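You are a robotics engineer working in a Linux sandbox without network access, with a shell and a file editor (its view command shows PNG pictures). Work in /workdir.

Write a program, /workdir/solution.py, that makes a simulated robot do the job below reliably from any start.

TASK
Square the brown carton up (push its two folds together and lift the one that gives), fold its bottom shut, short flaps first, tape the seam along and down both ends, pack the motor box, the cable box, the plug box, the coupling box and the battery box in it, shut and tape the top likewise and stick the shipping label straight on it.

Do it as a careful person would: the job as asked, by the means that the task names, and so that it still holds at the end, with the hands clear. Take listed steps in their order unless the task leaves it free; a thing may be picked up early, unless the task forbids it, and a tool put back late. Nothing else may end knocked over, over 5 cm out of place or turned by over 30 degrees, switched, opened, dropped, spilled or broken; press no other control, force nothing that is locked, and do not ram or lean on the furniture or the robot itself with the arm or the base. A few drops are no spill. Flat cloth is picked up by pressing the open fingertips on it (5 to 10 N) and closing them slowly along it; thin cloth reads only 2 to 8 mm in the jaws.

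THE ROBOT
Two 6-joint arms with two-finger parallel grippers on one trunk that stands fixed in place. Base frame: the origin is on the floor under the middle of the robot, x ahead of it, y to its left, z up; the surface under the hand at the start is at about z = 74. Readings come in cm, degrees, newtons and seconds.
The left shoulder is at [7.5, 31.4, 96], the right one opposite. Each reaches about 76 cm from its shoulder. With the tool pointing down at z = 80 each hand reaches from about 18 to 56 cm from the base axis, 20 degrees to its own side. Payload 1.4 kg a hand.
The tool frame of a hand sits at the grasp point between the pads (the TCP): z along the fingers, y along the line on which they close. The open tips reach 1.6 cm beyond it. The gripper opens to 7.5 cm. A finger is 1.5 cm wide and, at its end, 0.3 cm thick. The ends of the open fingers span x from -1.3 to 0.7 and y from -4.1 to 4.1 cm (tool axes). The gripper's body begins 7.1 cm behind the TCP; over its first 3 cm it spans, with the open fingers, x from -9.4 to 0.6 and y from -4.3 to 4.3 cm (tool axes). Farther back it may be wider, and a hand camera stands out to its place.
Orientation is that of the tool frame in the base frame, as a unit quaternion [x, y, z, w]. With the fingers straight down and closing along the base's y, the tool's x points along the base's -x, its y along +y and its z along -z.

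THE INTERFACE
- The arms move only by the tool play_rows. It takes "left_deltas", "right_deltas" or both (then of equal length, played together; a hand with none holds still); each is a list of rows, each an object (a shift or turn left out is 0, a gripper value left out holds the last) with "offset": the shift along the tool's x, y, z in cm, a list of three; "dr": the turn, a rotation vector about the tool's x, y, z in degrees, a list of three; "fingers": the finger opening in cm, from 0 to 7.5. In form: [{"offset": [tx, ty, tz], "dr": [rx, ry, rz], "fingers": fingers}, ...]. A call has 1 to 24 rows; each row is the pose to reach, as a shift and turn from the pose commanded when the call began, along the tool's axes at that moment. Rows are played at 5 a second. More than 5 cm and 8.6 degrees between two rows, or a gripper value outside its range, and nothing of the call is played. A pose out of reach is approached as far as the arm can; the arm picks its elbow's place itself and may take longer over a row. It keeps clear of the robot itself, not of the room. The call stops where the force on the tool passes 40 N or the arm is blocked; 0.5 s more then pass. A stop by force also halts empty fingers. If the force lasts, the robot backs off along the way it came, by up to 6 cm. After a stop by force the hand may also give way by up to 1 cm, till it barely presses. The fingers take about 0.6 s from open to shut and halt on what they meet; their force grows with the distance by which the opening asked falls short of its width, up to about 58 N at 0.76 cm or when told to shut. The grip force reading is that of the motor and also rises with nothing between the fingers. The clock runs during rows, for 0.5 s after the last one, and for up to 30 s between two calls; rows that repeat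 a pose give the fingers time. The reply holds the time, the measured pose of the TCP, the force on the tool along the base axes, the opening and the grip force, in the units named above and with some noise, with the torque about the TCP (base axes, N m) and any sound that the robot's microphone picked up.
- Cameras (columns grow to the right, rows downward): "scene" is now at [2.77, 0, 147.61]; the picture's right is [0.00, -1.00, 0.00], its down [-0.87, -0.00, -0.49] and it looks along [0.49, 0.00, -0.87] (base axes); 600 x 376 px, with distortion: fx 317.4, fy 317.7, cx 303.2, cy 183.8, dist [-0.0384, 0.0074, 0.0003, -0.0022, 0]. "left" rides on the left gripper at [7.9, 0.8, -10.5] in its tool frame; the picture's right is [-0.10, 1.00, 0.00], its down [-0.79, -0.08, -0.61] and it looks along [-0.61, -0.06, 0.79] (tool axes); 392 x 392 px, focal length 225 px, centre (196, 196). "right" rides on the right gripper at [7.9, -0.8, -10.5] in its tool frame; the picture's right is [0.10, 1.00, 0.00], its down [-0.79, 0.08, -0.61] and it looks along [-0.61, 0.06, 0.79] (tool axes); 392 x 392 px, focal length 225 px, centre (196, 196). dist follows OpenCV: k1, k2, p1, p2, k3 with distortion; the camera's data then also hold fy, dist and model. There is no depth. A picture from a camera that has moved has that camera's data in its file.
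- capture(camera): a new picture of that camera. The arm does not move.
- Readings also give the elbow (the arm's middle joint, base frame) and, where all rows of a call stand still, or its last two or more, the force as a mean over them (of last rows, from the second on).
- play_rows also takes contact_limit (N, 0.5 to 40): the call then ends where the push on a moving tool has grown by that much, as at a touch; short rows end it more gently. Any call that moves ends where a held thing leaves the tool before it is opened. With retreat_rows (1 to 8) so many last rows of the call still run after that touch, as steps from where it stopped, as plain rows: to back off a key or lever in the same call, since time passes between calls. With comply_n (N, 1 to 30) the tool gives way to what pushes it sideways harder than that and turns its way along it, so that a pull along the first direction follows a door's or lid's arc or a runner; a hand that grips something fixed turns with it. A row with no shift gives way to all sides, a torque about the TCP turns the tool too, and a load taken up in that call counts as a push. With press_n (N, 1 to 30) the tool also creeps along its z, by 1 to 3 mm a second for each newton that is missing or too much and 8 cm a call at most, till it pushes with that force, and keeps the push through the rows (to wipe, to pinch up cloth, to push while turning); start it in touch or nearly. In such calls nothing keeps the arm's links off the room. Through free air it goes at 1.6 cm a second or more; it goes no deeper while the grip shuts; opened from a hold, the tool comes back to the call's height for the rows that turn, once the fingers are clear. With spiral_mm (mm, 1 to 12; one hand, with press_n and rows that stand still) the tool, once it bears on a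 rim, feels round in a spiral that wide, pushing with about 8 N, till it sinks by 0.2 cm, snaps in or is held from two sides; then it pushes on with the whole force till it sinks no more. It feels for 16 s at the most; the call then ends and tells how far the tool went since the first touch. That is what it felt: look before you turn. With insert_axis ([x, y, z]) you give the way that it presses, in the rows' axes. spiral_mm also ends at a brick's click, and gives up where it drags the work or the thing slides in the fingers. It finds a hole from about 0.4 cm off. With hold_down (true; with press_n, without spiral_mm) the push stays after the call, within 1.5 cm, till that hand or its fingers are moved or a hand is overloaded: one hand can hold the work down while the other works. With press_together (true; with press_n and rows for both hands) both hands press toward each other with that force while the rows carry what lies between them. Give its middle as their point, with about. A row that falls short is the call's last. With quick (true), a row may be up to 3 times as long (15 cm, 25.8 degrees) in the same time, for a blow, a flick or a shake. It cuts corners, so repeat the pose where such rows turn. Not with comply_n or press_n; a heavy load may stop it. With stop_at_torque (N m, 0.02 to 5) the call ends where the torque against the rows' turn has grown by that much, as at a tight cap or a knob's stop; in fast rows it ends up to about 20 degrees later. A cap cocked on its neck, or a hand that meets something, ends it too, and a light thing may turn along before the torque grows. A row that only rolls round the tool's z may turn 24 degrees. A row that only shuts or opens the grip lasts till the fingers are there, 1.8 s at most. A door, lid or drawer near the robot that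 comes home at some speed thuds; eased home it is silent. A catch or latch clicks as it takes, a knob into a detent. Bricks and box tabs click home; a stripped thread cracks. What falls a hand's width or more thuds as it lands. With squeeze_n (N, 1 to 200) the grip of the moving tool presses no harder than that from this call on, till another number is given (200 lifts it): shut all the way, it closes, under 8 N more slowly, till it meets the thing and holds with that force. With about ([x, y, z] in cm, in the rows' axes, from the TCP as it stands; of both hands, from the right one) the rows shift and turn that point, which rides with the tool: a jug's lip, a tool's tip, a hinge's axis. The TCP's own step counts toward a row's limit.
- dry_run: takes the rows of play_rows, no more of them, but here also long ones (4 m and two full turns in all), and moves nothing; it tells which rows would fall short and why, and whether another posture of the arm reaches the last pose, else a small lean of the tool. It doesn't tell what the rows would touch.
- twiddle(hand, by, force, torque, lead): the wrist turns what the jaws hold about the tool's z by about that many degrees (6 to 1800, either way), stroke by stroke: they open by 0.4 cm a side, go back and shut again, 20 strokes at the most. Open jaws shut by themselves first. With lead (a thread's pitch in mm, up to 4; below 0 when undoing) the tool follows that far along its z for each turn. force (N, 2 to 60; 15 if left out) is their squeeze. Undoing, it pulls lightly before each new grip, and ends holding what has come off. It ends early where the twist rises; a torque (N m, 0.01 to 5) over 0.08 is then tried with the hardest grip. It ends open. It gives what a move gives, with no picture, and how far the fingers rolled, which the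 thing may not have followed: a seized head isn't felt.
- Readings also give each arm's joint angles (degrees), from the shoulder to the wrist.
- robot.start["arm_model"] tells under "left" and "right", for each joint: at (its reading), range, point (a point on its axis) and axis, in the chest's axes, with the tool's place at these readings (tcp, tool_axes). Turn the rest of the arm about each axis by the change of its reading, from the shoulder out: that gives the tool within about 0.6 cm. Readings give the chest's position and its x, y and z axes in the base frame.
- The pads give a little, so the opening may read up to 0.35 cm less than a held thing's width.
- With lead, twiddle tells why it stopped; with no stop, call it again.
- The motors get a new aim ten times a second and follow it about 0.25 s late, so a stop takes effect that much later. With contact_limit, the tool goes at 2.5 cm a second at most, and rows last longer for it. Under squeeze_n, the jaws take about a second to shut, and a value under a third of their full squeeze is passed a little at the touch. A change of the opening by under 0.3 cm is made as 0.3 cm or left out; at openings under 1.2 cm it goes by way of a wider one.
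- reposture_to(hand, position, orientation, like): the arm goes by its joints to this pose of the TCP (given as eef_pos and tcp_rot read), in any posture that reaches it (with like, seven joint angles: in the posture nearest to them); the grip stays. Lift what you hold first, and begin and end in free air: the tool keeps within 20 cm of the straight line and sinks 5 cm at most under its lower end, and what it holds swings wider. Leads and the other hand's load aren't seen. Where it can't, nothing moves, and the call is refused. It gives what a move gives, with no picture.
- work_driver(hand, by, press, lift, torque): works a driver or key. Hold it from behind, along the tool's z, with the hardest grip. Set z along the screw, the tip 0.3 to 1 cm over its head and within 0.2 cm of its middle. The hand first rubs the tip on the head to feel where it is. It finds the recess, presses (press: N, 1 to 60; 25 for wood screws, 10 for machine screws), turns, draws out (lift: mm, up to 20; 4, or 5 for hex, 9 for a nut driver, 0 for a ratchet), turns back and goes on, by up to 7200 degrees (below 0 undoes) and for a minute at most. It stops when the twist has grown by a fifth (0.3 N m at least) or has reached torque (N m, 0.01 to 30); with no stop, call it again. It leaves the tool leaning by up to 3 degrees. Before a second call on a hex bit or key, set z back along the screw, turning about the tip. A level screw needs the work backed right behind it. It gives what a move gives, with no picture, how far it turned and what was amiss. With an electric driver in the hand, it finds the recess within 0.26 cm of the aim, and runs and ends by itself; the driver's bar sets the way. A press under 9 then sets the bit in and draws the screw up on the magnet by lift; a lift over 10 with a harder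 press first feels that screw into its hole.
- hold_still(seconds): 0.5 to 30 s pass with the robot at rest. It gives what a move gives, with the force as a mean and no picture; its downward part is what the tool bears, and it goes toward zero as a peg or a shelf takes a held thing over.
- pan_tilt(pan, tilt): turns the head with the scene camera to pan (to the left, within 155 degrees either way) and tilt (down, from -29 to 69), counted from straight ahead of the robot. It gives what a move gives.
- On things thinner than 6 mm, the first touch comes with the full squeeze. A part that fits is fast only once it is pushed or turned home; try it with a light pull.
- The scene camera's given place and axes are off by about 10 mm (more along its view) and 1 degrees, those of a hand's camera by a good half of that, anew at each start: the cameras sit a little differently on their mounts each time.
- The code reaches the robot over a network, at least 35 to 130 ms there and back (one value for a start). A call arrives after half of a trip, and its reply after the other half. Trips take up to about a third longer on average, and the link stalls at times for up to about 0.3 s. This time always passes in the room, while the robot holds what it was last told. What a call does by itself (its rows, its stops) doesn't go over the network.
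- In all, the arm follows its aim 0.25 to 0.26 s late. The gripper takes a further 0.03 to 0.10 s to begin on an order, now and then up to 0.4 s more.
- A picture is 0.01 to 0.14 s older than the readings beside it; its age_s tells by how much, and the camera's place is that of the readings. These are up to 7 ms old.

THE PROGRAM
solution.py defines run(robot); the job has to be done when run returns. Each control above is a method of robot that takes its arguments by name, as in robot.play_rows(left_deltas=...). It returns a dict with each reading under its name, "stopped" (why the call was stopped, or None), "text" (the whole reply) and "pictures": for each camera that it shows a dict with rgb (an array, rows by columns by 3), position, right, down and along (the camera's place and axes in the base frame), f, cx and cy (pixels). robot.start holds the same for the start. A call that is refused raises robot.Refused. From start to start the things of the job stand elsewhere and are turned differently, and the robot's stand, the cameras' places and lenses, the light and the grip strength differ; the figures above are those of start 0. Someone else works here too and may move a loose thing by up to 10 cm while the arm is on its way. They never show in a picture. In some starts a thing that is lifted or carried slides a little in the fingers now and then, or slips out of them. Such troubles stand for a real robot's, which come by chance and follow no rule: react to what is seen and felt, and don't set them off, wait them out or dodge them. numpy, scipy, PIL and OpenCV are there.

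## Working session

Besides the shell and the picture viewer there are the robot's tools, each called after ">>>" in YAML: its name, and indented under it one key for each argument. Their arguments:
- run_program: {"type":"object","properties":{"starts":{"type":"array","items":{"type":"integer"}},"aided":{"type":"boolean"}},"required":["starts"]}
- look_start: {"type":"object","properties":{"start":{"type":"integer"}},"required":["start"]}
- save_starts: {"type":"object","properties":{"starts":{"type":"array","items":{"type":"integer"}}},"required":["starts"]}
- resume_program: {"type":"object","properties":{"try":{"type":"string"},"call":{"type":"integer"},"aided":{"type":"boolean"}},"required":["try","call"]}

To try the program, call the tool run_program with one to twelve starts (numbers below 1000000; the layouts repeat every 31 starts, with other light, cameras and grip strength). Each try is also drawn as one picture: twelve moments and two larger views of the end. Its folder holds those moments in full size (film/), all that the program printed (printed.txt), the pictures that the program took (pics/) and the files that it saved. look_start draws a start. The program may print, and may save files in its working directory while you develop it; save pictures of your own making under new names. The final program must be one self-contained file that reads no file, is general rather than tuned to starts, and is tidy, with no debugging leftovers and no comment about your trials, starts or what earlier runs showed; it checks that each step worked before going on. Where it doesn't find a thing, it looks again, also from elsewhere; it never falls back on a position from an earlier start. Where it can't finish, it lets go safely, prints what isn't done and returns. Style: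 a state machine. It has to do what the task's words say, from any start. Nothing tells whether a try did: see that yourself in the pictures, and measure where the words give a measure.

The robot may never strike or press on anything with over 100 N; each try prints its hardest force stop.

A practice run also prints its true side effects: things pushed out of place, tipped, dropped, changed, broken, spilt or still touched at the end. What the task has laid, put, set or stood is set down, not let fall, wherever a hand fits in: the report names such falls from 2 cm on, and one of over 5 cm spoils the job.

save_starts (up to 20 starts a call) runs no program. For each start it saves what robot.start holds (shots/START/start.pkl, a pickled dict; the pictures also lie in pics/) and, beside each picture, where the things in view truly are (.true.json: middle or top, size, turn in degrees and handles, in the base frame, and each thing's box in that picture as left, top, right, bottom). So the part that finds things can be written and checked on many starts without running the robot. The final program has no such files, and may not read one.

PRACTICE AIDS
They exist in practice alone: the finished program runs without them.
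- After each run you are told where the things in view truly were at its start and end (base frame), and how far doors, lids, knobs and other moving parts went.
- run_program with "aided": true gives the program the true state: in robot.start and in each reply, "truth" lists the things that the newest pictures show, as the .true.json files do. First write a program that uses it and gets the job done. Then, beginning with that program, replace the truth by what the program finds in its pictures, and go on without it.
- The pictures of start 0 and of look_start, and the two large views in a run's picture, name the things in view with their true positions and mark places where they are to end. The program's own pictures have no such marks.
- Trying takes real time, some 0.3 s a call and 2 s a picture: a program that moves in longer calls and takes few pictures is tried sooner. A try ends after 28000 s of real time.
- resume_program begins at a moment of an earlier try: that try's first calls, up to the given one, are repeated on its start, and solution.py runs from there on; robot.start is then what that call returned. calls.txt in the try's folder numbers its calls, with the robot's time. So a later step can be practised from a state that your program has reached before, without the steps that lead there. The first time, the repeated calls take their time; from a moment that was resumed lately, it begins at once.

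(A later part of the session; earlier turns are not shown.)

```bash
cd /workdir && cat src/kin.py src/plan.py
```

```text
import math
import numpy as np
import cv2
from scipy.spatial.transform import Rotation as Rot
from scipy.optimize import least_squares

X, Y, Z = np.eye(3)
HANDS = ("left", "right")
OTHER = {"left": "right", "right": "left"}
SIDE = {"left": 1, "right": -1}
TABLE = 74.0


class Trouble(Exception):
    """A step did not come out as it should."""


def sin(deg):
    return np.sin(np.radians(deg))


def cos(deg):
    return np.cos(np.radians(deg))


def vec(*a):
    return np.array(a, float)


def unit(v):
    v = np.asarray(v, float)
    return v / (np.linalg.norm(v) + 1e-12)


def turn(axis, deg):
    """Rotation matrix about an axis."""
    return cv2.Rodrigues(unit(axis) * math.radians(deg))[0]


def rotvec(R):
    """Rotation vector of a matrix, in degrees."""
    return Rot.from_matrix(R).as_rotvec(degrees=True)


def pose(p, R=np.eye(3)):
    T = np.eye(4)
    T[:3, :3], T[:3, 3] = R, p
    return T


def inv(T):
    return pose(-T[:3, :3].T @ T[:3, 3], T[:3, :3].T)


def apply(T, p):
    return np.asarray(p, float) @ T[:3, :3].T + T[:3, 3]


def tool(along, cam):
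    """Tool axes with the fingers along `along` and the camera's side toward `cam`."""
    z = unit(along)
    x = unit(np.asarray(cam, float) - z * np.dot(cam, z))
    return np.column_stack([x, np.cross(z, x), z])


def blend(A, B, t):
    w = rotvec(A[:3, :3].T @ B[:3, :3])
    return pose(A[:3, 3] * (1 - t) + B[:3, 3] * t, A[:3, :3] @ turn(w, np.linalg.norm(w) * t))


def gap(A, B):
    """Distance (cm) and angle (degrees) between two poses."""
    return np.linalg.norm(A[:3, 3] - B[:3, 3]), np.linalg.norm(rotvec(A[:3, :3].T @ B[:3, :3]))


class Arm:
    """Closed-form kinematics of one arm, measured from the robot's own arm model.

    Angles: base yaw, shoulder, elbow, wrist pitch, wrist yaw, wrist roll."""
    USED = [0, 1, 3, 4, 5, 6]

    def __init__(self, model, chest):
        at, point, axis = (np.array(model[k], float)[self.USED] for k in ("at", "point", "axis"))
        self.lo, self.hi = np.array(model["range"], float)[self.USED].T
        self.sign = np.sign(axis[0, 2])
        self.base = vec(*point[0, :2], point[1, 2]) + chest
        self.offset = np.linalg.norm((point[1] - point[0])[:2])
        self.upper = np.linalg.norm(point[2] - point[1])
        self.fore = np.linalg.norm(point[3] - point[2])
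        self.bend = math.degrees(math.acos((point[2] - point[1]) @ (point[3] - point[2]) / self.upper / self.fore)) - at[2]
        link = np.cross(axis[3], axis[4]) * self.sign
        self.neck = abs((point[4] - point[3]) @ link)
        wrist = point[4] - axis[4] * ((point[4] - point[3]) @ axis[4])
        self.wrist = np.array(model["tool_axes"], float) @ (wrist - model["tcp"])

    def joints(self, q):
        """Places of the shoulder, the elbow, the wrist's pitch joint and its centre."""
        yaw = math.radians(self.sign * q[0])
        out = vec(math.cos(yaw), math.sin(yaw), 0)
        points = [self.base + out * self.offset]
        for length, deg in ((self.upper, q[1]), (self.fore, q[1] + q[2] + self.bend), (self.neck, q[1] + q[2] + q[3])):
            points.append(points[-1] + length * (math.sin(math.radians(deg)) * out + math.cos(math.radians(deg)) * Z))
        return np.array(points)

    def fk(self, q):
        R = (turn(Z, self.sign * q[0]) @ turn(Y, q[1] + q[2] + q[3])
             @ turn(X, self.sign * (q[4] - 90)) @ turn(Z, self.sign * q[5]))
        return pose(self.joints(q)[3] - R @ self.wrist, R)

    def frames(self, Q):
        """For many sets of angles at once: the joints' places, the TCP and the tool's axes."""
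        yaw = np.radians(self.sign * Q[:, 0])
        out = np.column_stack([np.cos(yaw), np.sin(yaw), 0 * yaw])
        pitch = np.radians(np.cumsum(Q[:, 1:4], 1) + (0, self.bend, 0))[..., None]
        links = (np.sin(pitch) * out[:, None] + np.cos(pitch) * Z) * vec(self.upper, self.fore, self.neck)[:, None]
        points = self.base + np.cumsum(np.concatenate([out[:, None] * self.offset, links], 1), 1)
        R = (Rot.from_euler("ZYX", np.column_stack([yaw, pitch[:, 2, 0], np.radians(self.sign * (Q[:, 4] - 90))]))
             * Rot.from_rotvec(np.radians(self.sign * Q[:, 5:]) * Z)).as_matrix()
        return points, points[:, 3] - R @ self.wrist, R

    def torques(self, q, point, force):
        """Joint torques (N m) with which the arm puts this force on a point that rides with the tool."""
        shoulder, elbow, pitch, centre = self.joints(q)
        R = turn(Z, self.sign * q[0])
        axes = [self.sign * Z] + [R[:, 1]] * 3 + [self.sign * R @ turn(Y, q[1] + q[2] + q[3])[:, 0], self.sign * self.fk(q)[:3, 2]]
        arms = point - np.array([self.base, shoulder, elbow, pitch, centre, centre])
        return (np.cross(arms, force) * axes).sum(1) / 100

    def ik(self, T):
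        """Joint angles for the pose T and their least distance to a limit (degrees; below 0 out of reach)."""
        R = T[:3, :3]
        w = T[:3, 3] + R @ self.wrist - self.base
        yaw = math.atan2(w[1], w[0])
        c, s = math.cos(yaw), math.sin(yaw)
        M = np.array([[c, s, 0], [-s, c, 0], [0, 0, 1]]) @ R
        pitch = math.atan2(M[0, 2], M[2, 2])
        if pitch < -0.5:
            pitch += 2 * math.pi
        swing = -math.asin(max(-1.0, min(1.0, M[1, 2])))
        roll = math.atan2(M[1, 0], M[1, 1])
        r = math.hypot(w[0], w[1]) - self.offset - self.neck * math.sin(pitch)
        h = w[2] - self.neck * math.cos(pitch)
        cos = (r * r + h * h - self.upper ** 2 - self.fore ** 2) / (2 * self.upper * self.fore)
        elbow = math.acos(max(-1.0, min(1.0, cos)))
        shoulder = math.atan2(r, h) - math.atan2(self.fore * math.sin(elbow), self.upper + self.fore * math.cos(elbow))
        q = np.degrees([self.sign * yaw, shoulder, elbow, pitch - shoulder - elbow, self.sign * swing, self.sign * roll])
        q += (0, 0, -self.bend, self.bend, 90, 0)
        stretch = math.degrees(elbow) - 12 if cos <= 1 else -12 - 200 * (cos - 1)
        return q, min((q - self.lo).min(), (self.hi - q).min(), stretch)


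def block(T, size):
    return T, np.asarray(size, float) / 2


def hand_balls(opening):
    """Balls (x, y, z, radius; tool axes) that cover the fingers, the gripper's body and the camera."""
    w = opening / 2
    fingers = [(-0.3, w + 0.1, 1.1, 0.55), (-0.6, w + 0.3, -0.2, 0.9), (-1.5, w + 0.4, -2.2, 1.4), (-3.0, w + 0.2, -4.9, 2.2),
               (-1.7, 2.0, -9.1, 2.7), (-7.1, 2.0, -9.1, 2.7)]
    return np.array([(x, s * y, z, r) for x, y, z, r in fingers for s in (1, -1)]
                    + [(-4.4, 0, -12.5, 3.8), (-4.4, 0, -16.6, 4.3), (3.2, 0, -11.8, 2.6), (7.9, 0, -10.8, 2.9)])


class Room:
    """What the arms must keep clear of, as blocks, and ways around it."""
    LINKS = [(0, 0.45, 4.5), (0, 0.7, 4.5), (0, 0.95, 5.5), (1, 0.2, 6.0), (1, 0.45, 5.0), (1, 0.7, 4.5), (1, 1.0, 4.5), (2, 0.5, 4.3)]
    WEIGHT = vec(1, 1, 0.8, 0.45, 0.4, 0.25)
    MARGIN = 4.0

    def __init__(self, arms):
        self.arm = arms
        self.things = {"table": [block(pose((60, 0, TABLE - 10)), (200, 240, 20))],
                       "trunk": [block(pose((-2, 0, 77)), (40, 96, 22)), block(pose((-2, 0, 120)), (14, 14, 70))]}
        self.held = {h: np.zeros((0, 4)) for h in HANDS}
        self.random = np.random.default_rng(0)

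    def balls(self, hand, Q, opening):
        points, tcp, R = self.arm[hand].frames(np.atleast_2d(Q))
        own = np.vstack([hand_balls(opening), self.held[hand]])
        links = np.stack([points[:, i] * (1 - t) + points[:, i + 1] * t for i, t, _ in self.LINKS], 1)
        return (np.concatenate([tcp[:, None] + np.einsum("nij,sj->nsi", R, own[:, :3]), links], 1),
                np.concatenate([own[:, 3], [r for _, _, r in self.LINKS]]))

    def gauge(self, hand, opening, other=None, skip=()):
        """A function that gives, for many sets of angles, the gap from each ball to each thing.

        other holds the balls of the other arm."""
        blocks = [b for name, parts in self.things.items() if name not in skip for b in parts]
        back = np.array([inv(T) for T, _ in blocks])
        half = np.array([size for _, size in blocks])

        def gaps(Q):
            centres, radii = self.balls(hand, Q, opening)
            d = np.abs(np.einsum("bij,nsj->nsbi", back[:, :3, :3], centres) + back[:, :3, 3]) - half
            d = np.linalg.norm(np.maximum(d, 0), axis=-1) + np.minimum(d.max(-1), 0)
            if other is not None:
                apart = np.linalg.norm(centres[:, :, None] - other[0][:, None], axis=-1) - other[1]
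                d = np.concatenate([d, apart.min(-1, keepdims=True)], -1)
            return d - radii[:, None]
        return gaps

    def line(self, a, b, step=2.0):
        return np.linspace(a, b, 2 + int(np.abs((b - a) * self.WEIGHT).sum() / step))

    def way(self, hand, begin, end, gaps):
        """Corners of a clear way between two sets of angles; only near its ends may it be as close as they are."""
        arm = self.arm[hand]
        ends = np.array([begin, end])
        near = gaps(ends)
        for margin in (self.MARGIN, 2.5, 1.2):
            def clear(a, b):
                Q = self.line(a, b)
                far = np.abs((Q[:, None] - ends) * self.WEIGHT).sum(-1)[..., None, None]
                return (gaps(Q) >= np.minimum((near - 0.4 + 0.05 * far).min(1), margin)).all()
            path = [begin, end] if clear(begin, end) else self.search(arm, begin, end, clear)
            if path:
                return self.shorten(path, clear)
        raise Trouble("no clear way for the %s arm" % hand)

    def search(self, arm, begin, end, clear):
        """Grow a tree of clear steps from either end till they meet."""
        trees = [[[begin]], [[end]]]
        low, high = np.maximum(arm.lo + 6, (-90, -50, 20, -90, 20, -120)), np.minimum(arm.hi - 6, (90, 70, 160, 90, 160, 120))

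        def nearest(tree, q):
            return tree[int(np.argmin(np.abs((np.array([p[-1] for p in tree]) - q) * self.WEIGHT).sum(1)))]
        for i in range(1500):
            own, other = trees[i % 2], trees[1 - i % 2]
            if i % 4 < 2:
                aim = self.random.uniform(low, high)
            else:
                aim = np.clip(own[self.random.integers(len(own))][-1] + self.random.normal(0, 8, 6) / self.WEIGHT, arm.lo + 3, arm.hi - 3)
            branch = nearest(own, aim)
            q = branch[-1] + (aim - branch[-1]) * min(1, 35 / np.abs((aim - branch[-1]) * self.WEIGHT).sum())
            if clear(branch[-1], q):
                own.append(branch + [q])
                rest = nearest(other, q)
                if clear(q, rest[-1]):
                    path = own[-1] + rest[::-1]
                    return path[::-1] if i % 2 else path
        return None

    def shorten(self, path, clear):
        for _ in range(60 if len(path) > 2 else 0):
            s, t = np.sort(self.random.uniform(-0.3, len(path) - 0.7, 2).clip(0, len(path) - 1 - 1e-9))
            a, b = (path[int(u)] + (path[int(u) + 1] - path[int(u)]) * (u % 1) for u in (s, t))
            if int(s) != int(t) and clear(a, b):
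                path = path[:int(s) + 1] + [a, b] + path[int(t) + 1:]
        return path
```

```bash
cd /workdir && cat src/rig.py src/dev.py
```

```text
class Camera:
    """One picture with its pinhole model."""

    def __init__(self, pic):
        self.rgb = np.ascontiguousarray(pic["rgb"])
        u, _, vt = np.linalg.svd(np.column_stack([pic["right"], pic["down"], pic["along"]]))
        self.T = pose(pic["position"], u @ vt)
        self.f = vec(pic["f"], pic.get("fy", pic["f"]))
        self.c = vec(pic["cx"], pic["cy"]) - 0.5
        self.dist = np.array(pic.get("dist", np.zeros(5)), float)

    def project(self, p):
        q = (np.asarray(p, float) - self.T[:3, 3]) @ self.T[:3, :3]
        depth = np.maximum(q[..., 2], 0.5)
        x, y = q[..., 0] / depth, q[..., 1] / depth
        k1, k2, p1, p2, k3 = self.dist
        r2 = np.minimum(x * x + y * y, 4.0)
        k = 1 + r2 * (k1 + r2 * (k2 + r2 * k3))
        return np.stack([x * k + 2 * p1 * x * y + p2 * (r2 + 2 * x * x),
                         y * k + p1 * (r2 + 2 * y * y) + 2 * p2 * x * y], -1) * self.f + self.c

    def ray(self, px):
        px = np.asarray(px, float)
        K = np.array([[self.f[0], 0, self.c[0]], [0, self.f[1], self.c[1]], [0, 0, 1]])
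        xy = cv2.undistortPoints(px.reshape(-1, 1, 2), K, self.dist).reshape(px.shape)
        return np.concatenate([xy, np.ones(px.shape[:-1] + (1,))], -1) @ self.T[:3, :3].T

    def on_level(self, px, z):
        d = self.ray(px)
        return self.T[:3, 3] + d * ((z - self.T[2, 3]) / d[..., 2:3])


TIP = vec(-0.3, 0, 1.6)
NONE = np.zeros(3)


def tip(p, R):
    """The tool's pose with its fingertips at p."""
    return pose(np.asarray(p, float) - R @ TIP, R)


class Rig:
    """The robot's arms, driven by poses in the base frame.

    The joints are soft, so each command leads its goal by what friction, the load and the wanted push will take."""
    STIFFNESS = np.radians([80, 80, 80, 10, 10, 10])
    FRICTION = vec(0.25, 1.25, 1.05, 1.05, 1.05, 1.0)
    SAG = vec(0, 0.15, 0.25, 0, 0, 0)

    def __init__(self, robot):
        self.robot = robot
        start = robot.start
        chest = np.array(start["chest position"], float)
        self.arm = {h: Arm(start["arm_model"][h], chest) for h in HANDS}
        self.room = Room(self.arm)
        self.now, self.force, self.opening = {}, {}, {}
        self.read(start)
        self.goal, self.sent = dict(self.now), dict(self.now)
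        self.slack = {h: np.zeros(6) for h in HANDS}
        self.trim = {h: np.zeros(6) for h in HANDS}
        self.push = {h: NONE for h in HANDS}
        self.point = {h: TIP for h in HANDS}
        self.load = {h: (0.0, NONE) for h in HANDS}

    def read(self, reply):
        self.reply = reply
        for h in HANDS:
            if h + "_eef_pos" in reply:
                self.now[h] = pose(reply[h + "_eef_pos"], Rot.from_quat(reply[h + "_tcp_rot"]).as_matrix())
                self.force[h] = np.array(reply.get(h + "_mean force", reply[h + "_force"]), float)
                self.opening[h] = reply[h + "_opening"]
                self.time = reply["time_s"]
        return reply

    def angles(self, hand, T=None):
        return self.arm[hand].ik(self.now[hand] if T is None else T)[0]

    def tip(self, hand):
        return apply(self.now[hand], self.point[hand])

    def lead(self, hand, q, push):
        """The joint command that holds the arm at q while it pushes with this force."""
        arm = self.arm[hand]
        T = arm.fk(q)
        weight, centre = self.load[hand]
        torque = arm.torques(q, apply(T, self.point[hand]), push) + arm.torques(q, apply(T, centre), weight * Z)
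        return np.clip(q + torque / self.STIFFNESS + self.FRICTION * self.slack[hand] - self.SAG + self.trim[hand],
                       arm.lo + 0.5, arm.hi - 0.5)

    def play(self, commands, fingers=None, **options):
        """Send joint commands as rows, with rows put between where a step is too long; False if stopped."""
        rows = {h: [] for h in commands}
        last = {h: self.angles(h, self.sent[h]) for h in commands}
        for i in range(len(next(iter(commands.values())))):
            gaps = [gap(self.arm[h].fk(last[h]), self.arm[h].fk(commands[h][i])) for h in commands]
            n = max(1, math.ceil(max(max(d / 4.6, a / 8.0) for d, a in gaps)))
            for h in commands:
                rows[h] += [self.arm[h].fk(last[h] + (commands[h][i] - last[h]) * (k + 1) / n) for k in range(n)]
                last[h] = commands[h][i]
        for i in range(0, len(next(iter(rows.values()))), 24):
            args = {}
            for h, path in rows.items():
                steps = [inv(self.sent[h]) @ T for T in path[i:i + 24]]
                grip = {"fingers": float(fingers[h])} if fingers and h in fingers else {}
                args[h + "_deltas"] = [dict(grip, offset=D[:3, 3].tolist(), dr=rotvec(D[:3, :3]).tolist()) for D in steps]
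                self.sent[h] = path[i:i + 24][-1]
            reply = self.read(self.robot.play_rows(**args, **options))
            short = [k for k in reply if "out of reach" in k]
            if short or reply["stopped"]:
                print("   !", reply["stopped"], short)
                for h in rows:
                    self.sent[h] = self.goal[h] = self.now[h]
                    self.slack[h], self.push[h] = np.zeros(6), NONE
                return False
        return True

    def run(self, angles, pushes=None, fingers=None, **options):
        """Lead the arms through these joint angles, one row each."""
        commands = {h: [] for h in angles}
        for h, path in angles.items():
            before = self.angles(h, self.goal[h])
            for i, q in enumerate(path):
                self.slack[h] = np.clip(self.slack[h] + (q - before) / 0.25, -1, 1)
                if pushes and h in pushes:
                    self.push[h] = pushes[h][i]
                commands[h].append(self.lead(h, q, self.push[h]))
                before = q
            self.goal[h] = self.arm[h].fk(before)
        return self.play(commands, fingers, **options)

    def solve(self, hand, T):
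        q, margin = self.arm[hand].ik(T)
        if margin < -1:
            raise Trouble("the %s hand cannot reach %s" % (hand, T[:3, 3].round()))
        return q

    def follow(self, paths, step=3.0, deg=6.0, push=None, fingers=None, **options):
        """Go straight through way poses, the hands in time with each other. push gives a force for each pose."""
        angles, pushes = {h: [] for h in paths}, {h: [] for h in paths}
        last = {h: (self.goal[h], self.push[h]) for h in paths}
        for i in range(len(next(iter(paths.values())))):
            ends = {h: (paths[h][i], np.broadcast_to(push[h], (len(paths[h]), 3))[i] if push and h in push else last[h][1])
                    for h in paths}
            sizes = [(*gap(last[h][0], ends[h][0]), np.linalg.norm(ends[h][1] - last[h][1])) for h in paths]
            n = max(1, math.ceil(max(max(d / step, a / deg, f / 3) for d, a, f in sizes) - 1e-6))
            for h in paths:
                for t in np.arange(1, n + 1) / n:
                    angles[h].append(self.solve(h, blend(last[h][0], ends[h][0], t)))
                    pushes[h].append(last[h][1] * (1 - t) + ends[h][1] * t)
            last = ends
        return self.run(angles, pushes, fingers, **options)

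    def gauge(self, hand, opening=None, skip=(), alone=False):
        other = OTHER[hand]
        balls = None if alone else self.room.balls(other, self.angles(other, self.goal[other]), self.opening[other])
        return self.room.gauge(hand, self.opening[hand] if opening is None else opening, balls, skip)

    def travel(self, goals, fingers=None):
        """Bring the hands to these poses or joint angles by clear ways, together where they keep apart."""
        goals = {h: g if g.ndim == 1 else self.solve(h, g) for h, g in goals.items()}
        rows = {}
        for h, q in goals.items():
            gaps = self.gauge(h, max(self.opening[h], (fingers or {}).get(h, 0)), alone=len(goals) == 2)
            rows[h] = self.pace(h, self.room.way(h, self.angles(h, self.goal[h]), q, gaps))
        if len(rows) == 2:
            n = max(len(r) for r in rows.values())
            rows = {h: np.vstack([r] + [r[-1]] * (n - len(r))) for h, r in rows.items()}
            apart = self.room.gauge("left", 7.5, self.room.balls("right", rows["right"], 7.5))(rows["left"])[..., -1].min(1)
            if apart.min() < min(4, apart[0] - 0.5, apart[-1] - 0.5):
                ahead = self.room.balls("right", goals["right"], 7.5)
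                wait = self.room.gauge("left", 7.5, ahead)(rows["left"][0])[..., -1].min() < 4
                return all([self.travel({h: goals[h]}, fingers) for h in (HANDS if wait else HANDS[::-1])])
        return self.run(rows, fingers=fingers)

    def pace(self, hand, corners):
        """Rows along a way that start and stop gently."""
        Q = np.vstack([corners[0]] + [self.room.line(a, b, 1.0)[1:] for a, b in zip(corners, corners[1:])])
        _, tcp, R = self.arm[hand].frames(Q)
        turned = np.degrees(Rot.from_matrix(R[:-1].transpose(0, 2, 1) @ R[1:]).magnitude())
        along = np.append(0, np.cumsum(np.maximum(np.linalg.norm(np.diff(tcp, axis=0), axis=1) / 3.8, turned / 6.5) + 1e-6))
        n = math.ceil(along[-1]) + 2
        speed = np.minimum(np.minimum(np.arange(n) + 1, n - np.arange(n)) / 3, 1)
        return np.column_stack([np.interp(np.cumsum(speed) / speed.sum() * along[-1], along, q) for q in Q.T])

    def settle(self, hands, rounds=1):
        """In free air, take out what is left between the goal and the pose reached."""
        for _ in range(rounds):
            commands = {}
            for h in hands:
                q = self.angles(h, self.goal[h])
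                error = q - self.angles(h)
                back = (error * self.slack[h] < 0) & (np.abs(error) > 0.3)
                self.trim[h] = self.trim[h] + np.where(back | (error * self.slack[h] >= 0), error, 0) * 0.8
                self.slack[h] = np.where(back, -np.sign(self.slack[h]), self.slack[h])
                commands[h] = [self.lead(h, q, self.push[h])] * 2
            self.play(commands)

    def grip(self, fingers, rows=2, **options):
        return self.play({h: [self.angles(h, self.sent[h])] * rows for h in fingers}, fingers, **options)

    def capture(self, name):
        reply = self.robot.capture(camera=name)
        self.truth = {t["name"]: t for t in reply.get("truth", [])}
        return Camera(reply["pictures"][name])
import pickle, sys, time, os, glob, copy
np.set_printoptions(precision=2, suppress=True, linewidth=160)
CAM = {"left": (vec(7.9, 0.8, -10.5)), "right": vec(7.9, -0.8, -10.5)}
_init, _play = Rig.__init__, Rig.play
def _key(g):
    return np.array([g.time/1.2, *g.reply['left_eef_pos'], *g.reply['right_eef_pos']])
def mark(g, tag='', **extra):
    """checkpoint: a resume at the last play_rows call restores this state"""
    rec = dict(key=_key(g), tag=tag, state={k: copy.deepcopy(v) for k, v in g.__dict__.items() if k not in ('robot','reply','arm','now','force','opening','time','truth','room')}, room=copy.deepcopy((g.room.things,g.room.held)))
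    with open('log2.pkl', 'ab') as f: pickle.dump(rec, f)
def records(path):
    out = []
    with open(path, 'rb') as f:
        while True:
            try: out.append(pickle.load(f))
            except EOFError: return out
def play(g, *a, **k):
    ok = _play(g, *a, **k); mark(g); return ok
Rig.play = play
def init(g, robot):
    _init(g, robot)
    if g.time > 0:
        for p in sorted(glob.glob('/workdir/runs/*/log2.pkl'))[::-1][:60]:
            hit = [r for r in records(p) if np.abs(r['key'] - _key(g)).max() < 0.12]
            if hit:
                g.__dict__.update(hit[-1]['state'])
                if 'room' in hit[-1]: g.room.things,g.room.held=hit[-1]['room']
                mark(g); return
        print('NO CMD RECORD')
Rig.__init__ = init

def look_pose(rig, hand, target, along, dist, up=16, low=79):
    best = None
    along = unit(along)
    ref = unit(np.cross(along, Z + 0.01 * X))
    for a in range(0, 360, 10):
        R = tool(along, turn(along, a) @ ref) @ turn(Y, up)
        T = pose(np.asarray(target) - along * dist - R @ CAM[hand], R)
        q, m = rig.arm[hand].ik(T)
        if m > 4 and T[2, 3] > low:
            cost = abs(q[5]) + abs(q[4] - 90) - 2 * min(T[2, 3], 90)
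            if best is None or cost < best[0]:
                best = (cost, q, T)
    return best and best[1:]

def goto(g, fingers=None, **T):
    return g.travel(T, fingers)

def state(g, tag='', hands=HANDS):
    f=lambda v,n=1: '('+' '.join('%.*f'%(n,x) for x in v)+')'
    print(tag, 't=%.0f'%g.time, ' | '.join('%s %s e%s %.0f F%s'%(h[0], f(g.tip(h)), f(g.tip(h)-apply(g.goal[h],g.point[h])), gap(g.now[h],g.goal[h])[1], f(g.force[h],0)) for h in hands))

def carton(g, cam='scene'):
    c=g.capture(cam); T=g.truth
    s=''; P={}
    for n,t in T.items():
        if n=='brown carton': s+=' front %s yaw %s tilt %s;'%(t['centre'],t['yaw'],t['tilt'])
        elif n=='brown carton inside': s+=' in %s %s;'%(t['top'],t['yaw'])
        elif n.startswith('brown carton'): P[''.join(w[0] for w in n.split()[2:])]=t['now']
    print('   ',s,' '.join('%s=%.0f'%(k,P[k]) for k in sorted(P,key=lambda k:(len(k),k[1],k))))
    return c

def grasp(b,u=-7,flip=False,deep=0.6):
    R=turn(Y,90-b).T@tool(-Z,X if flip else -X)
    return pose(vec(u,-1.6,0)+R[:,2]*deep,R)
ROLLER=vec(14.1,-5,0)
def gunpose(p,s,gam):
    g=math.radians(gam); u=math.cos(g)*s-math.sin(g)*Z; v=-math.sin(g)*s-math.cos(g)*Z
    R=np.column_stack([u,v,np.cross(u,v)]); return pose(p-R@ROLLER,R)
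def up(T,z): return pose(vec(0,0,z))@T
def gun(g,cam='scene'):
    g.capture(cam); t=g.truth.get('red tape gun'); print('   gun',t and {k:t[k] for k in ('centre','yaw','tilt','handles')})
    return t and pose(t['centre'],turn(Z,t['yaw']))
def tframe(g, show=True):
    """true carton frame: x = toward the left wall, z = toward the top"""
    if show: carton(g)
    else: g.capture('scene')
    T=g.truth; B='brown carton '
    th=getattr(g,'tth',90)
    for s in ('left','right','back'):
        if B+s+' wall' in T: th=T[B+s+' wall']['now']; th=180-th if s=='back' else th
    g.tth=th
    d=vec(-cos(th),sin(th),0); n=vec(sin(th),cos(th),0)
    W={'front':-8.5*d-0.15*Y,'back':8.5*d+0.15*Y,'left':12*X+0.17*n,'right':-12*X-0.17*n}
    a,b=[],[]
    for s,w in W.items():
        k=B+s+' wall' if s!='front' else B[:-1]
        if k in T: a.append(w); b.append(T[k]['centre'])
        for e,sg in (('top',1),('bottom',-1)):
            k=B+s+' '+e+' flap'
            if k in T: a.append(w+Z*sg*(4.7 if s in('left','right') else 5.1)); b.append(T[k]['pivot'])
    a,b=np.array(a),np.array(b,float)
    if len(a)<3 or np.linalg.svd(a-a.mean(0))[1][1]<1:
        if B+'inside' not in T or B[:-1] not in T: print('no walls'); return getattr(g,'tF',None)
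        c=vec(*T[B+'inside']['top'])-4.5*Z; z=Z if c[2]<80 else -Z; c[2]=T[B[:-1]]['centre'][2]
        y=turn(Z,T[B[:-1]]['yaw'])@Y; y*=np.sign(y@(c-T[B[:-1]]['centre']))
        return pose(c,np.column_stack([np.cross(y,z),y,z]))
    R=Rot.align_vectors(b-b.mean(0),a-a.mean(0))[0].as_matrix()
    g.tF=pose(b.mean(0)-R@a.mean(0),R)
    return g.tF

PARK=vec(-50,0,110,60,90,0)
FLAPS={'left':(12*X,X,4.7,16.2),'right':(-12*X,-X,4.7,16.2),'front':(-8.7*Y,-Y,5.1,24),'back':(8.7*Y,Y,5.1,24)}
def carton_blocks(F, ang):
    B=[block(F,(24.4,17.8,10.2))]
    if F[2,2]>0.9 and ang.get(('left','top'),0)<30: B=[block(F@pose(p),(0.4,17.8,10.2) if p[0] else (24.4,0.4,10.2)) for p in (12.15*X,-12.15*X,8.7*Y,-8.7*Y)]
    for s,(p,n,h,w) in FLAPS.items():
        for e,sg in (('top',1),('bottom',-1)):
            a=ang.get((s,e),0); d=sg*Z*cos(a)-n*sin(a); t=np.cross(Z,n)
            B.append(block(F@pose(p+sg*h*Z+4.25*d,np.column_stack([d,t,np.cross(d,t)])),(8.5,w,0.4)))
    return B
def world(g, show=True):
    F=tframe(g,show); T=g.truth
    ang=g.__dict__.setdefault('tang',{})
    for s in FLAPS:
        for e in ('top','bottom'):
            if 'brown carton %s %s flap'%(s,e) in T: ang[s,e]=T['brown carton %s %s flap'%(s,e)]['now']
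    if F is not None: g.room.things['carton']=carton_blocks(F,ang)
    for n,t in T.items():
        if n.endswith('box') or n in('red tape gun','carton leaflet'):
            if n!=getattr(g,'holding',''): g.room.things[n]=[block(pose(t['centre'],turn(Z,t['yaw'])),t['size'])]
        if n=='shipping label': g.room.things.setdefault('feeder',[block(pose(vec(*t['centre'][:2],77.7),turn(Z,t['yaw'])),(11,15,7.6))])
    return F
def dry(g,h,*Ts):
    D=[inv(g.sent[h])@T for T in Ts]
    r=g.robot.dry_run(**{h+'_deltas':[dict(offset=d[:3,3].tolist(),dr=rotvec(d[:3,:3]).tolist()) for d in D]})
    print('dry',r['text'][:400].replace('\n',' | '))
_read=Rig.read
def read(g,reply):
    if 'heard' in reply: g.__dict__.setdefault('sounds',[]).append(reply['heard'])
    return _read(g,reply)
Rig.read=read
def sounds(g):
    s=g.__dict__.get('sounds',[]); g.sounds=[]; return s
def view(g,h,target,normal,dist=25,px=(196,110),n=150000):
    rng=np.random.default_rng(1); arm=g.arm[h]
    Q=rng.uniform(np.maximum(arm.lo+5,(-90,-50,15,-90,10,-150)),np.minimum(arm.hi-5,(90,80,160,90,170,150)),(n,6))
    _,tcp,R=arm.frames(Q); c=tcp+R@CAM[h]; d=target-c; L=np.linalg.norm(d,axis=1); d/=L[:,None]
    al=unit(vec(-0.61,-0.06*SIDE[h],0.79)+(px[1]-196)/225*vec(-0.79,0,-0.61)+(px[0]-196)/225*Y)
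    cost=np.degrees(np.arccos(np.clip(((R@al)*d).sum(1),-1,1)))+np.abs(L-dist)*1.5+0.5*np.degrees(np.arccos(np.clip(-d@unit(normal),-1,1)))
    i=np.argsort(cost)[:400]; ok=g.gauge(h)(Q[i]).min((1,2))>2.5
    print('view',cost[i[ok][0]]); return Q[i[ok][0]]
_cap=Rig.capture
def capture(g,name):
    reply=g.robot.capture(camera=name); g.truth={t["name"]: t for t in reply.get("truth", [])}
    seen=g.__dict__.setdefault('seen',{}); seen.update(g.truth)
    pickle.dump(({**g.robot.start,**g.reply,'pictures':None},{k:v for k,v in seen.items() if k in g.truth or 'carton' not in k},reply["pictures"][name]),open('last.pkl','wb'))
    return Camera(reply["pictures"][name])
Rig.capture=capture
```

```bash
cd /workdir && cat exp/sq.py exp/pk.py; cat lastpics.py mock.py tools.py
```

```text
def square(g, C, shift=10):
    lean=lambda a: tool(vec(0,sin(a),-cos(a)), -X)
    P = lambda y,z,a: C@tip(vec(0,y,z),lean(a))
    R = C[:3,:3]
    goto(g,{'left':0,'right':0},left=P(13.5,8,-28),right=P(-30.5,8,0))
    g.follow({'left':[P(13.5,1.5,-28)],'right':[P(-30.5,1.5,0)]},step=1.5)
    g.follow({'left':[P(13.5,0.2,-28)],'right':[P(-30.5,0.2,0)]},step=0.5,push={'left':-1*Z,'right':-1*Z})
    g.follow({'left':[P(12.3,0.2,-28)],'right':[P(-28.8,0.3,0)]},step=0.5,push={'left':R@vec(0,-4,-1),'right':R@vec(0,4,0)})
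    def at(*steps):
        L,Rr,FL,FR=[],[],[],[]
        for th,f,s,dep,rl,al,ar in steps:
            A=vec(0,12.3-rl*cos(th),0.2+rl*sin(th)); r=17-dep*(th>90); B=vec(0,-11.8-r*cos(th)-0.15*dep,r*sin(th)-dep*(th<=90)-0.3); d=R@unit(A-B)*f
            L.append(P(A[1]-s,A[2],-al)); Rr.append(P(B[1]-s,B[2],ar)); FL.append(-d-(2*Z if rl==0 else 0*Z)); FR.append(d)
        g.follow({'left':L,'right':Rr},step=1.2,deg=4,push={'left':FL,'right':FR}); state(g,th)
    at((9,10,0,0,0,28,0),(9,22,0,0,0,28,0)); carton(g)
    at((20,10,0,0,0,28,0),(32,6,0,0,0,28,0),(45,4,0,0.5,0,28,0),(60,3,0,1.5,0,28,0),(75,3,0,2.5,0,28,0)); carton(g)
    at((80,2,0,2.5,1.5,30,0),(90,2,shift,2.5,2,36,0)); carton(g)
    at((105,3,shift,3,4,52,10),(120,3,shift,3,5,62,20),(137,6,shift,3,6,68,25)); carton(g)
    g.robot.hold_still(seconds=3)
    at((120,1,shift,3,5,62,20),(100,0,shift,3,5,62,10)); carton(g)
    g.follow({'left':[pose(R@vec(0,5,2))@g.goal['left']],'right':[pose(R@vec(0,-9,0))@g.goal['right']]},step=1)

def flip(g, c, half, z0, z1, squeeze=7, to=None, rad=16, span=0):
    """c: centre xy; squeeze along y"""
    side={'left':1,'right':-1}; to=c if to is None else to
    def Q(h,p,ang,gap,p0,a,cam):
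        s=side[h]; R=turn(Y,ang+p0)@tool(vec(cos(a),-s*sin(a),0), -Z)
        return tip(p+Y*s*(half+gap),R)
    p0=vec(*c,z0); p1=vec(*to,z1)
    top=74+rad+1.5
    path=[(vec(*c,z0+2),0),(vec(*c,top-1),20),(vec(*(np.add(c,to)/2),top),50),(vec(*to,top),70),(p1+Z*1,90)]
    m,best=max((min(g.arm[h].ik(Q(h,p,an,gp,*o))[1] for h in HANDS for p,an,gp in [(p0,0,3),(p0,0,0),(p1,90,4),(p1,90,0)]+[(*x,0) for x in path]),o) for o in [(k,a,cam) for k in range(20,50,3) for a in (36,42) for cam in (1,)])
    print('flip',m,best)
    P=lambda h,p,ang,gap=0: Q(h,p,ang,gap,*best)
    goto(g,{h:span for h in HANDS},**{h:P(h,p0+4*Z,0,4) for h in HANDS})
    g.follow({h:[P(h,p0,0,3),P(h,p0,0,0)] for h in HANDS},step=1,push={h:[NONE,-side[h]*squeeze*Y] for h in HANDS}); state(g,'hold'); carton(g)
    g.follow({h:[P(h,p,an) for p,an in path] for h in HANDS},step=1.5,deg=5); state(g,'over'); carton(g)
    g.follow({h:[P(h,p1-0.3*Z,90)] for h in HANDS},step=0.5)
    g.follow({h:[P(h,p1-0.3*Z,90,0.3),P(h,p1,90,4)] for h in HANDS},step=1,push={h:NONE for h in HANDS}); state(g,'let go')
def hang(g, p0, half, top, p1, squeeze=6, a=38, spin=(60,100), show=True):
    side={'left':1,'right':-1}
    def P(h,p,ang,gap=0):
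        s=side[h]; return tip(p+Y*s*(half+gap),turn(Y,ang)@tool(vec(cos(a),-s*sin(a),0), -Z))
    def tilt(tag):
        if show: F=tframe(g,False); print(tag,'up',F[:3,2],'x',F[:3,0],'c',F[:3,3],'grip',apply(inv(F),g.tip('left')),apply(inv(F),g.tip('right')),g.tth)
    s0,s1=spin
    goto(g,{h:0 for h in HANDS},**{h:P(h,p0+3*Z,s0,3) for h in HANDS})
    g.follow({h:[P(h,p0,s0,1.5),P(h,p0,s0,0),P(h,p0,s0,0)] for h in HANDS},step=1,push={h:[NONE,NONE,-side[h]*squeeze*Y] for h in HANDS}); tilt('hold')
    for t in (0.33,0.66,1):
        p=p0+(p1-p0)*t; p[2]=p0[2]+(top-p0[2])*t
        g.follow({h:[P(h,p,s0+(s1-s0)*t)] for h in HANDS},step=1,deg=5); tilt(t)
    g.follow({h:[P(h,p1+0.3*Z,s1)] for h in HANDS},step=0.7); tilt('down')
    g.follow({h:[P(h,p1,s1,0.3),P(h,p1,s1,4)] for h in HANDS},step=1,push={h:NONE for h in HANDS}); tilt('free')
def fold2(g, c, half, zh, angles, r=6.0, tag=''):
    side={'left':1,'right':-1}
    def P(h,phi):
        s=side[h]; a=np.interp(phi,(0,90,140),(58,35,22))
        p=vec(c[0],c[1]+s*half,zh)+r*vec(0,-s*sin(phi),cos(phi))+0.3*vec(0,s*cos(phi),sin(phi))
        return tip(p,tool(vec(0,-s*sin(a),-cos(a)),s*Y))
    print(tag,[round(g.arm[h].ik(P(h,a))[1]) for h in HANDS for a in angles])
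    return P
def crease(g, c, out, half, zh, top, leans, r=6.0, f=3.0, hold=5, extra=0, psi={'left':0,'right':0}):
    """both hands fold two opposite flaps; out: direction to the left hand's flap"""
    def P(h,phi):
        o=SIDE[h]*out; a=np.interp(phi,*leans)
        p=vec(c[0],c[1],zh)+o*half+r*(Z*cos(phi)-o*sin(phi))+0.25*(o*cos(phi)+Z*sin(phi))
        o=turn(Z,psi[h])@o
        return tip(p,tool(-o*sin(a)-Z*cos(a),o))
    N=lambda h,phi: -(SIDE[h]*out*cos(phi)+Z*sin(phi))*f*min(1,phi/40+0.2)
    goto(g,{h:0 for h in HANDS},**{h:pose(SIDE[h]*4*out)@P(h,0) for h in HANDS})
    g.follow({h:[P(h,-3)] for h in HANDS},step=1.5)
    for lo,hi in ((0,top/2),(top/2,top)):
        A=np.linspace(lo,hi,6)
        g.follow({h:[P(h,b) for b in A] for h in HANDS},step=1,push={h:[N(h,b) for b in A] for h in HANDS}); state(g,hi); carton(g)
    if extra: g.follow({h:[P(h,top)] for h in HANDS},push={h:N(h,top)*(1+extra/f) for h in HANDS})
    g.robot.hold_still(seconds=hold); carton(g)
    g.follow({h:[P(h,b) for b in np.linspace(top,0,8)[1:]] for h in HANDS},step=2,push={h:NONE for h in HANDS})
    g.follow({h:[pose(SIDE[h]*4*out+2*Z)@g.goal[h]] for h in HANDS})
def yaw(g,F,angle,to):
    c=F[:3,3]; h='left'
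    Rz=lambda a: pose(c+(vec(*to,c[2])-c)*a/angle,turn(Z,a))@pose(-c)
    y=F[:3,0]*np.sign(F[1,0]); x=np.cross(y,Z)
    T=pose(c-8.7*x+9*y+10.5*Z,tool(-y*cos(38)-Z*sin(38),-Z))
    g.travel({'right':PARK,'left':pose(7*y)@T},{h:5})
    g.follow({h:[T]},step=1.5); g.grip({h:0},4)
    g.follow({h:[Rz(a)@up(T,0.4) for a in np.linspace(0,angle,10)]},step=1.5,deg=4)
    g.grip({h:4}); g.follow({h:[g.goal[h]@pose(vec(0,0,-7))]})
GUNBALLS=np.array([(3,0.75,0,6.2),(9.5,-2.5,0,3.2),(13.7,-4.3,0,3.3),(-4,-1.6,0,2),(-8,-1.6,0,1.6),(-11,-1.6,0,1.6),(-14.3,-1.6,0,1.6)])
def hold_gun(g,GR,w=4.5):
    h='right'; B=inv(GR); g.holding='red tape gun'; g.room.things.pop('red tape gun',None)
    g.room.held[h]=np.column_stack([apply(B,GUNBALLS[:,:3]),GUNBALLS[:,3]]); g.load[h]=(w,apply(B,vec(2.5,0,0))); g.point[h]=apply(B,ROLLER); g.GR=GR
def free_gun(g):
    h='right'; g.holding=''; g.room.held[h]=np.zeros((0,4)); g.load[h]=(0,NONE); g.point[h]=TIP
def take_gun(g):
    h='right'; g.travel({'right':PARK,'left':PARK}); G0=gun(g); world(g,False)
    GR=grasp(90,-6.5); T=G0@GR
    g.travel({h:up(T,9)},{h:5.5}); g.follow({h:[T]},step=1.5); state(g,'at',[h]); g.grip({h:0},4); hold_gun(g,GR)
    g.follow({h:[up(T,4)]},step=1); state(g,'lift',[h]); gun(g)
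    G1=pose(vec(38,-40,76.9),turn(Z,55)); T=G1@GR
    g.follow({h:[up(T,4),up(T,0.2)]},step=1.5); state(g,'down',[h]); free_gun(g); g.grip({h:5.5},3); g.follow({h:[up(T,10)]})
    G1=gun(g); world(g,False); GR=grasp(75,-5.5,True,1.2); T=G1@GR
    g.travel({h:T@pose((0,0,-8))}); g.follow({h:[T]},step=1.5); state(g,'at',[h]); g.grip({h:0},4); hold_gun(g,GR); print(g.opening)
    g.follow({h:[up(T,10)]},step=1); state(g,'lift',[h]); gun(g); g.capture(h)
def noise(g):
    if 'heard' in g.reply: print('   >>',g.reply['heard'])
def gun_true(g):
    """true gun pose, roll about the handle line from the readings"""
    g.capture('scene'); t=g.truth.get('red tape gun')
    if not t: g.capture('right'); t=g.truth['red tape gun']
    G=g.now['right']@inv(g.GR); c=vec(*t['centre']); d=unit(t['handles'][0]-c); d0=G[:3,:3]@unit(vec(-9.3,-1.7,0))
    w=np.cross(d0,d); return pose(c,turn(w,math.degrees(math.asin(np.linalg.norm(w))))@G[:3,:3])
def score(g,h,Ts,opening=0,skip=('carton',)):
    r=[g.arm[h].ik(T) for T in Ts]; Q=np.array([q for q,_ in r]); m=min(m for _,m in r)
    c=g.gauge(h,opening,skip,alone=True)(Q).min()
    return min(m,25)+4*min(c,2.5), round(m), round(c,1)
def put_gun(g):
    h='right'; T=pose(vec(38,-40,76.9),turn(Z,55))@g.GR
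    g.travel({h:up(T,8)}); g.follow({h:[up(T,0.2)]},step=1.2); free_gun(g); g.grip({h:5.5},3); g.follow({h:[T@pose((0,0,-8))]}); gun(g)
def hang2(g,a,half,p0,p1,top,spin=40,squeeze=6,lean=38):
    f=np.cross(a,Z)
    def P(h,p,ang,gap=0):
        s=SIDE[h]; return tip(p+a*s*(half+gap),turn(a,ang)@tool(f*cos(lean)-s*a*sin(lean),-Z))
    hi=vec(*p1[:2],top); s0={}
    for h in HANDS:
        sc,s0[h]=max((score(g,h,[P(h,p0+3*Z,k,3),P(h,p0,k),P(h,hi,k),P(h,hi,k+spin),P(h,p1,k+spin),P(h,p1,k+spin,4)],skip=('carton','table','trunk')),k) for k in range(0,120,5)); print(h,sc,s0[h])
    def tilt(tag):
        F=tframe(g,False); print(tag,'up',F[:3,2],'x',F[:3,0],'c',F[:3,3],'grip',apply(inv(F),g.tip('left')),apply(inv(F),g.tip('right')))
    g.travel({h:P(h,p0+3*Z,s0[h],3) for h in HANDS},{h:0 for h in HANDS})
    g.follow({h:[P(h,p0,s0[h],1.5),P(h,p0,s0[h]),P(h,p0,s0[h])] for h in HANDS},step=1,push={h:[NONE,NONE,-SIDE[h]*squeeze*a] for h in HANDS}); tilt('hold')
    for t in (0.33,0.66,1):
        g.follow({h:[P(h,p0+(hi-p0)*t,s0[h])] for h in HANDS},step=1,deg=5); tilt(t)
    g.follow({h:[P(h,hi,s0[h]+spin)] for h in HANDS},step=1,deg=5); tilt('spun')
    g.follow({h:[P(h,p1+0.3*Z,s0[h]+spin)] for h in HANDS},step=0.7); tilt('down')
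    g.follow({h:[P(h,p1,s0[h]+spin,0.3),P(h,p1,s0[h]+spin,4)] for h in HANDS},step=1,push={h:NONE for h in HANDS}); tilt('free')
def box(g,n,cam='scene'):
    g.capture(cam); t=g.truth[n+' box']; return pose(t['centre'],turn(Z,t['yaw'])),vec(*t['size'])
def drag(g,n,lean,roll,f,dist=8,beyond=0.7):
    h='left'; B,size=box(g,n); d=unit((B[:3,3]-g.arm[h].base)*(1,1,0)); p=B[:3,3]+Z*(size[2]/2-max(0,beyond)/math.tan(math.radians(lean)))+d*(beyond+(size[:2]/2/(np.abs(d@B[:3,:2])+1e-6)).min())
    R=tool(d*sin(lean)-Z*cos(lean),-d)@turn(Z,roll); P=lambda a,z: tip(p+d*a+Z*z,R)
    g.travel({h:P(0,3)},{h:0}); g.follow({h:[P(0,0.3),P(0,0.1)]},step=1,push={h:[NONE,-f*Z]})
    g.follow({h:[P(-dist,0.1)]},step=1); state(g,'drag',[h]); g.follow({h:[P(-dist,0.3),P(-dist,4)]},push={h:NONE},step=1)
    B2,_=box(g,n); print(n,'moved',B2[:3,3]-B[:3,3],g.truth[n+' box']['yaw'],g.truth[n+' box']['tilt'])
def box_grip(size,k,lean,off=0):
    R=turn(Z,90*k)@tool(vec(sin(lean),0,-cos(lean)),-X)
    return pose(turn(Z,90*k)@vec(off,0,max(size[2]-1.0,1.6*cos(lean)+0.7)-size[2]/2),R)
SLOT={'battery':(9,-3.6,1),'plug':(6.8,3.6,0),'coupling':(3.6,-3.6,0),'motor':(-4.6,3.6,0),'cable':(-5.3,-3.6,0)}
def carry(g,n,B,size,GR,goal,over):
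    h='left'; k=int(abs(GR[0,1])>0.7); w=size[1-k]; T=B@GR; g.room.things.pop(n+' box',None)
    g.travel({h:T@pose((0,0,-6))},{h:min(7.5,w+2.5)}); g.follow({h:[T]},step=1.5); g.settle([h]); state(g,'at',[h]); g.grip({h:0},4,squeeze_n=20)
    g.room.held[h]=np.array([(*apply(inv(GR),vec(x,0,0)),3) for x in np.linspace(-1,1,3)*max(0,size[0]/2-2.5)])
    g.follow({h:[up(T@pose((0,0,-4)),3)]},step=1.5); print(n,'open',g.opening[h]); 
    g.travel({h:over[0]@GR}); g.follow({h:[P@GR for P in over[1:]]+[up(goal@GR,1)]},step=1.5); g.settle([h]); g.follow({h:[goal@GR]},step=0.5); state(g,'set',[h])
    g.grip({h:w+0.8},3); g.room.held[h]=np.zeros((0,4)); g.follow({h:[P@GR for P in over[::-1]]},step=2)
def pack(g,n,depth=0):
    h='left'; F=world(g); B,size=box(g,n); x=F[:3,0]*np.sign(F[0,0]); C=pose(vec(*F[:2,3],74.8),np.column_stack([x,np.cross(Z,x),Z]))
    sx,sy,k0=SLOT[n]; best=[]
    for k in (k0,k0+2):
        for lean in {'battery':(30,35),'plug':(20,25,30),'coupling':(5,10,15,20),'motor':(-10,-5,0),'cable':(-10,-5,0)}[n]:
            for off in ((0,2) if size[0]>10 else (0,)):
                GR=box_grip(size,k,lean,off); w=size[1-k%2]
                for j in ((4-k)%4,):
                    S=lambda x,y,z: C@pose((x,y,z+size[2]/2),turn(Z,90*j))
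                    over=[C@pose((0,0,21+size[2]/2),turn(Y,-max(0,20-lean))@turn(Z,90*j)),S(sx*0.3,0,14),S(sx*0.6,sy*0.5,7),S(sx,sy,4.8)]
                    a=score(g,h,[B@GR,B@GR@pose((0,0,-6))],w+2,skip=('table',n+' box','trunk')); b=score(g,h,[P@GR for P in over+[S(sx,sy,0)]],0,skip=('table','trunk'))
                    best.append((min(a[0],b[0])+0.01*b[0],k,lean,off,j,a,b,GR,S(sx,sy,0),over))
    best.sort(key=lambda r:-r[0]); print(n,best[0][:7])
    if best[0][0]<0:
        opts=[]
        for k in range(4):
            if size[1-k%2]>6.1: continue
            for lean in (0,20,30,40,50):
                GR=box_grip(size,k,lean); a=score(g,h,[B@GR,B@GR@pose((0,0,-6))],size[1-k%2]+2,skip=('table',n+' box','trunk'))
                for x,y in ((48,30),(45,45)):
                    S=pose((x,y,74+size[2]/2),turn(Z,10+90*k0))@pose(NONE,turn(Z,90*((k-k0)//2*2)))
                    b=score(g,h,[S@GR,up(S@GR,6)],size[1-k%2]+2,skip=('table',n+' box','trunk')); opts.append((min(a[0],b[0]),k,lean,GR,S,[up(S,5)]))
        opts.sort(key=lambda r:-r[0]); print('stage',opts[0][:3]); carry(g,n,B,size,*opts[0][3:]); g.travel({h:PARK})
        if isinstance(g.robot.start,dict) and type(g.robot).__name__=='Mock': g.robot.truth[n+' box'].update(centre=opts[0][4][:3,3],yaw=rotvec(opts[0][4][:3,:3])[2])
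        return pack(g,n,depth+1) if depth<1 else None
    carry(g,n,B,size,*best[0][7:]); g.travel({h:PARK}); F=world(g)
    if n+' box' in g.truth: B,_=box(g,n); print('  ->',apply(inv(C),B[:3,3]),rotvec(C[:3,:3].T@B[:3,:3]),g.truth[n+' box']['tilt'])
def level(F):
    x=unit(F[:3,0]*(1,1,0))*np.sign(F[0,0]); return pose(F[:3,3],np.column_stack([x,np.cross(Z,x),Z]))
def bring(g,F,to,ang,lift=0.4,push=0):
    h='left'; C=level(F); D=pose(vec(*to,C[2,3]),turn(Z,ang))
    GR=pose((-2,8.7,11.3),tool(vec(sin(30),0,-cos(30)),-X))
    g.travel({h:C@GR@pose((0,0,-6))},{h:5}); g.follow({h:[C@GR]},step=1.5); g.grip({h:0},4,squeeze_n=200)
    g.follow({h:[up(blend(C,D,t)@GR,lift) for t in np.linspace(0,1,6)]},step=1.5,deg=4); state(g,'moved',[h])
    g.grip({h:4}); g.follow({h:[g.goal[h]@pose(vec(0,0,-7))]})
    if type(g.robot).__name__=='Mock':
        for t in g.robot.truth.values():
            for k in ('centre','top','pivot'):
                if k in t and 'carton' in t['name']: t[k]=apply(D@inv(C),t[k])
import cv2,glob,numpy as np,sys
d=sys.argv[1]; items=[]
for a in sys.argv[2:]:
    cam,i=a.split(':'); f=sorted(glob.glob(f'runs/{d}*/pics/*_{cam}.png'))[int(i)]; im=cv2.imread(f)
    im=cv2.resize(im[50:290,190:430],(480,480),interpolation=cv2.INTER_CUBIC) if cam=='scene' else cv2.resize(im,(480,480))
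    cv2.putText(im,f.split('/')[-1],(4,16),0,0.5,(0,255,255),1); items.append(im)
while len(items)>3 and len(items)%3: items.append(items[0]*0)
cv2.imwrite('view/a.png',np.vstack([np.hstack(items[k:k+3]) for k in range(0,len(items),3)]))
"""kinematic stand-in for the robot: python3 mock.py RUN  (uses that run's last dumped reply and truth)"""
import sys,pickle,os,copy,numpy as np
from scipy.spatial.transform import Rotation as Rot
class Mock:
    class Refused(Exception): pass
    def __init__(s,d):
        s.start,s.truth,s.pic=pickle.load(open(d+'/last.pkl','rb')); s.r=copy.deepcopy(s.start)
    def play_rows(s,**k):
        for h in ('left','right'):
            rows=k.get(h+'_deltas')
            if rows:
                R=Rot.from_quat(s.r[h+'_tcp_rot']); s.r[h+'_eef_pos']=list(s.r[h+'_eef_pos']+R.apply(rows[-1]['offset'])); s.r[h+'_tcp_rot']=list((R*Rot.from_rotvec(rows[-1]['dr'],degrees=True)).as_quat())
                s.r[h+'_opening']=rows[-1].get('fingers',s.r[h+'_opening']); n=len(rows)
        s.r['time_s']+=0.2*n+0.7; s.r['stopped']=None; return dict(s.r)
    def capture(s,camera): return dict(truth=list(s.truth.values()),pictures={camera:s.pic})
    def hold_still(s,seconds): return dict(s.r)
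if __name__=='__main__':
    os.makedirs('/tmp/mock',exist_ok=True); os.chdir('/tmp/mock'); import runpy,glob
    runpy.run_path('/workdir/solution.py')['run'](Mock(glob.glob('/workdir/runs/%s*'%sys.argv[1])[0]))
import json, numpy as np, cv2, pickle, glob
exec(open('/workdir/src/kin.py').read()); exec(open('/workdir/src/plan.py').read()); exec(open('/workdir/src/rig.py').read())
np.set_printoptions(precision=2, suppress=True, linewidth=160)
def load(png):
    d=json.load(open(png[:-4]+'.json')); d['rgb']=cv2.imread(png)[...,::-1]; return Camera(d)
def rect(cam,F,u0,u1,v0,v1,S,grid=1):
    vv,uu=np.mgrid[v1:v0:-1/S,u0:u1:1/S]
    uv=cam.project(apply(F,np.stack([uu,vv,0*uu],-1))).astype(np.float32)
    im=cv2.remap(np.ascontiguousarray(cam.rgb[...,::-1]),uv[...,0],uv[...,1],cv2.INTER_CUBIC)
    if grid:
        for u in np.arange(np.ceil(u0),u1,grid):
            for v in np.arange(np.ceil(v0),v1,grid):
                cv2.circle(im,(int((u-u0)*S),int((v1-v)*S)),2 if u%5==0 and v%5==0 else 1,(0,255,255) if u%5==0 and v%5==0 else (255,0,0),-1)
    return im
_st=pickle.load(open('/workdir/shots/17/start.pkl','rb'))
ARM={h:Arm(_st['arm_model'][h],np.array(_st['chest position'])) for h in HANDS}
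```

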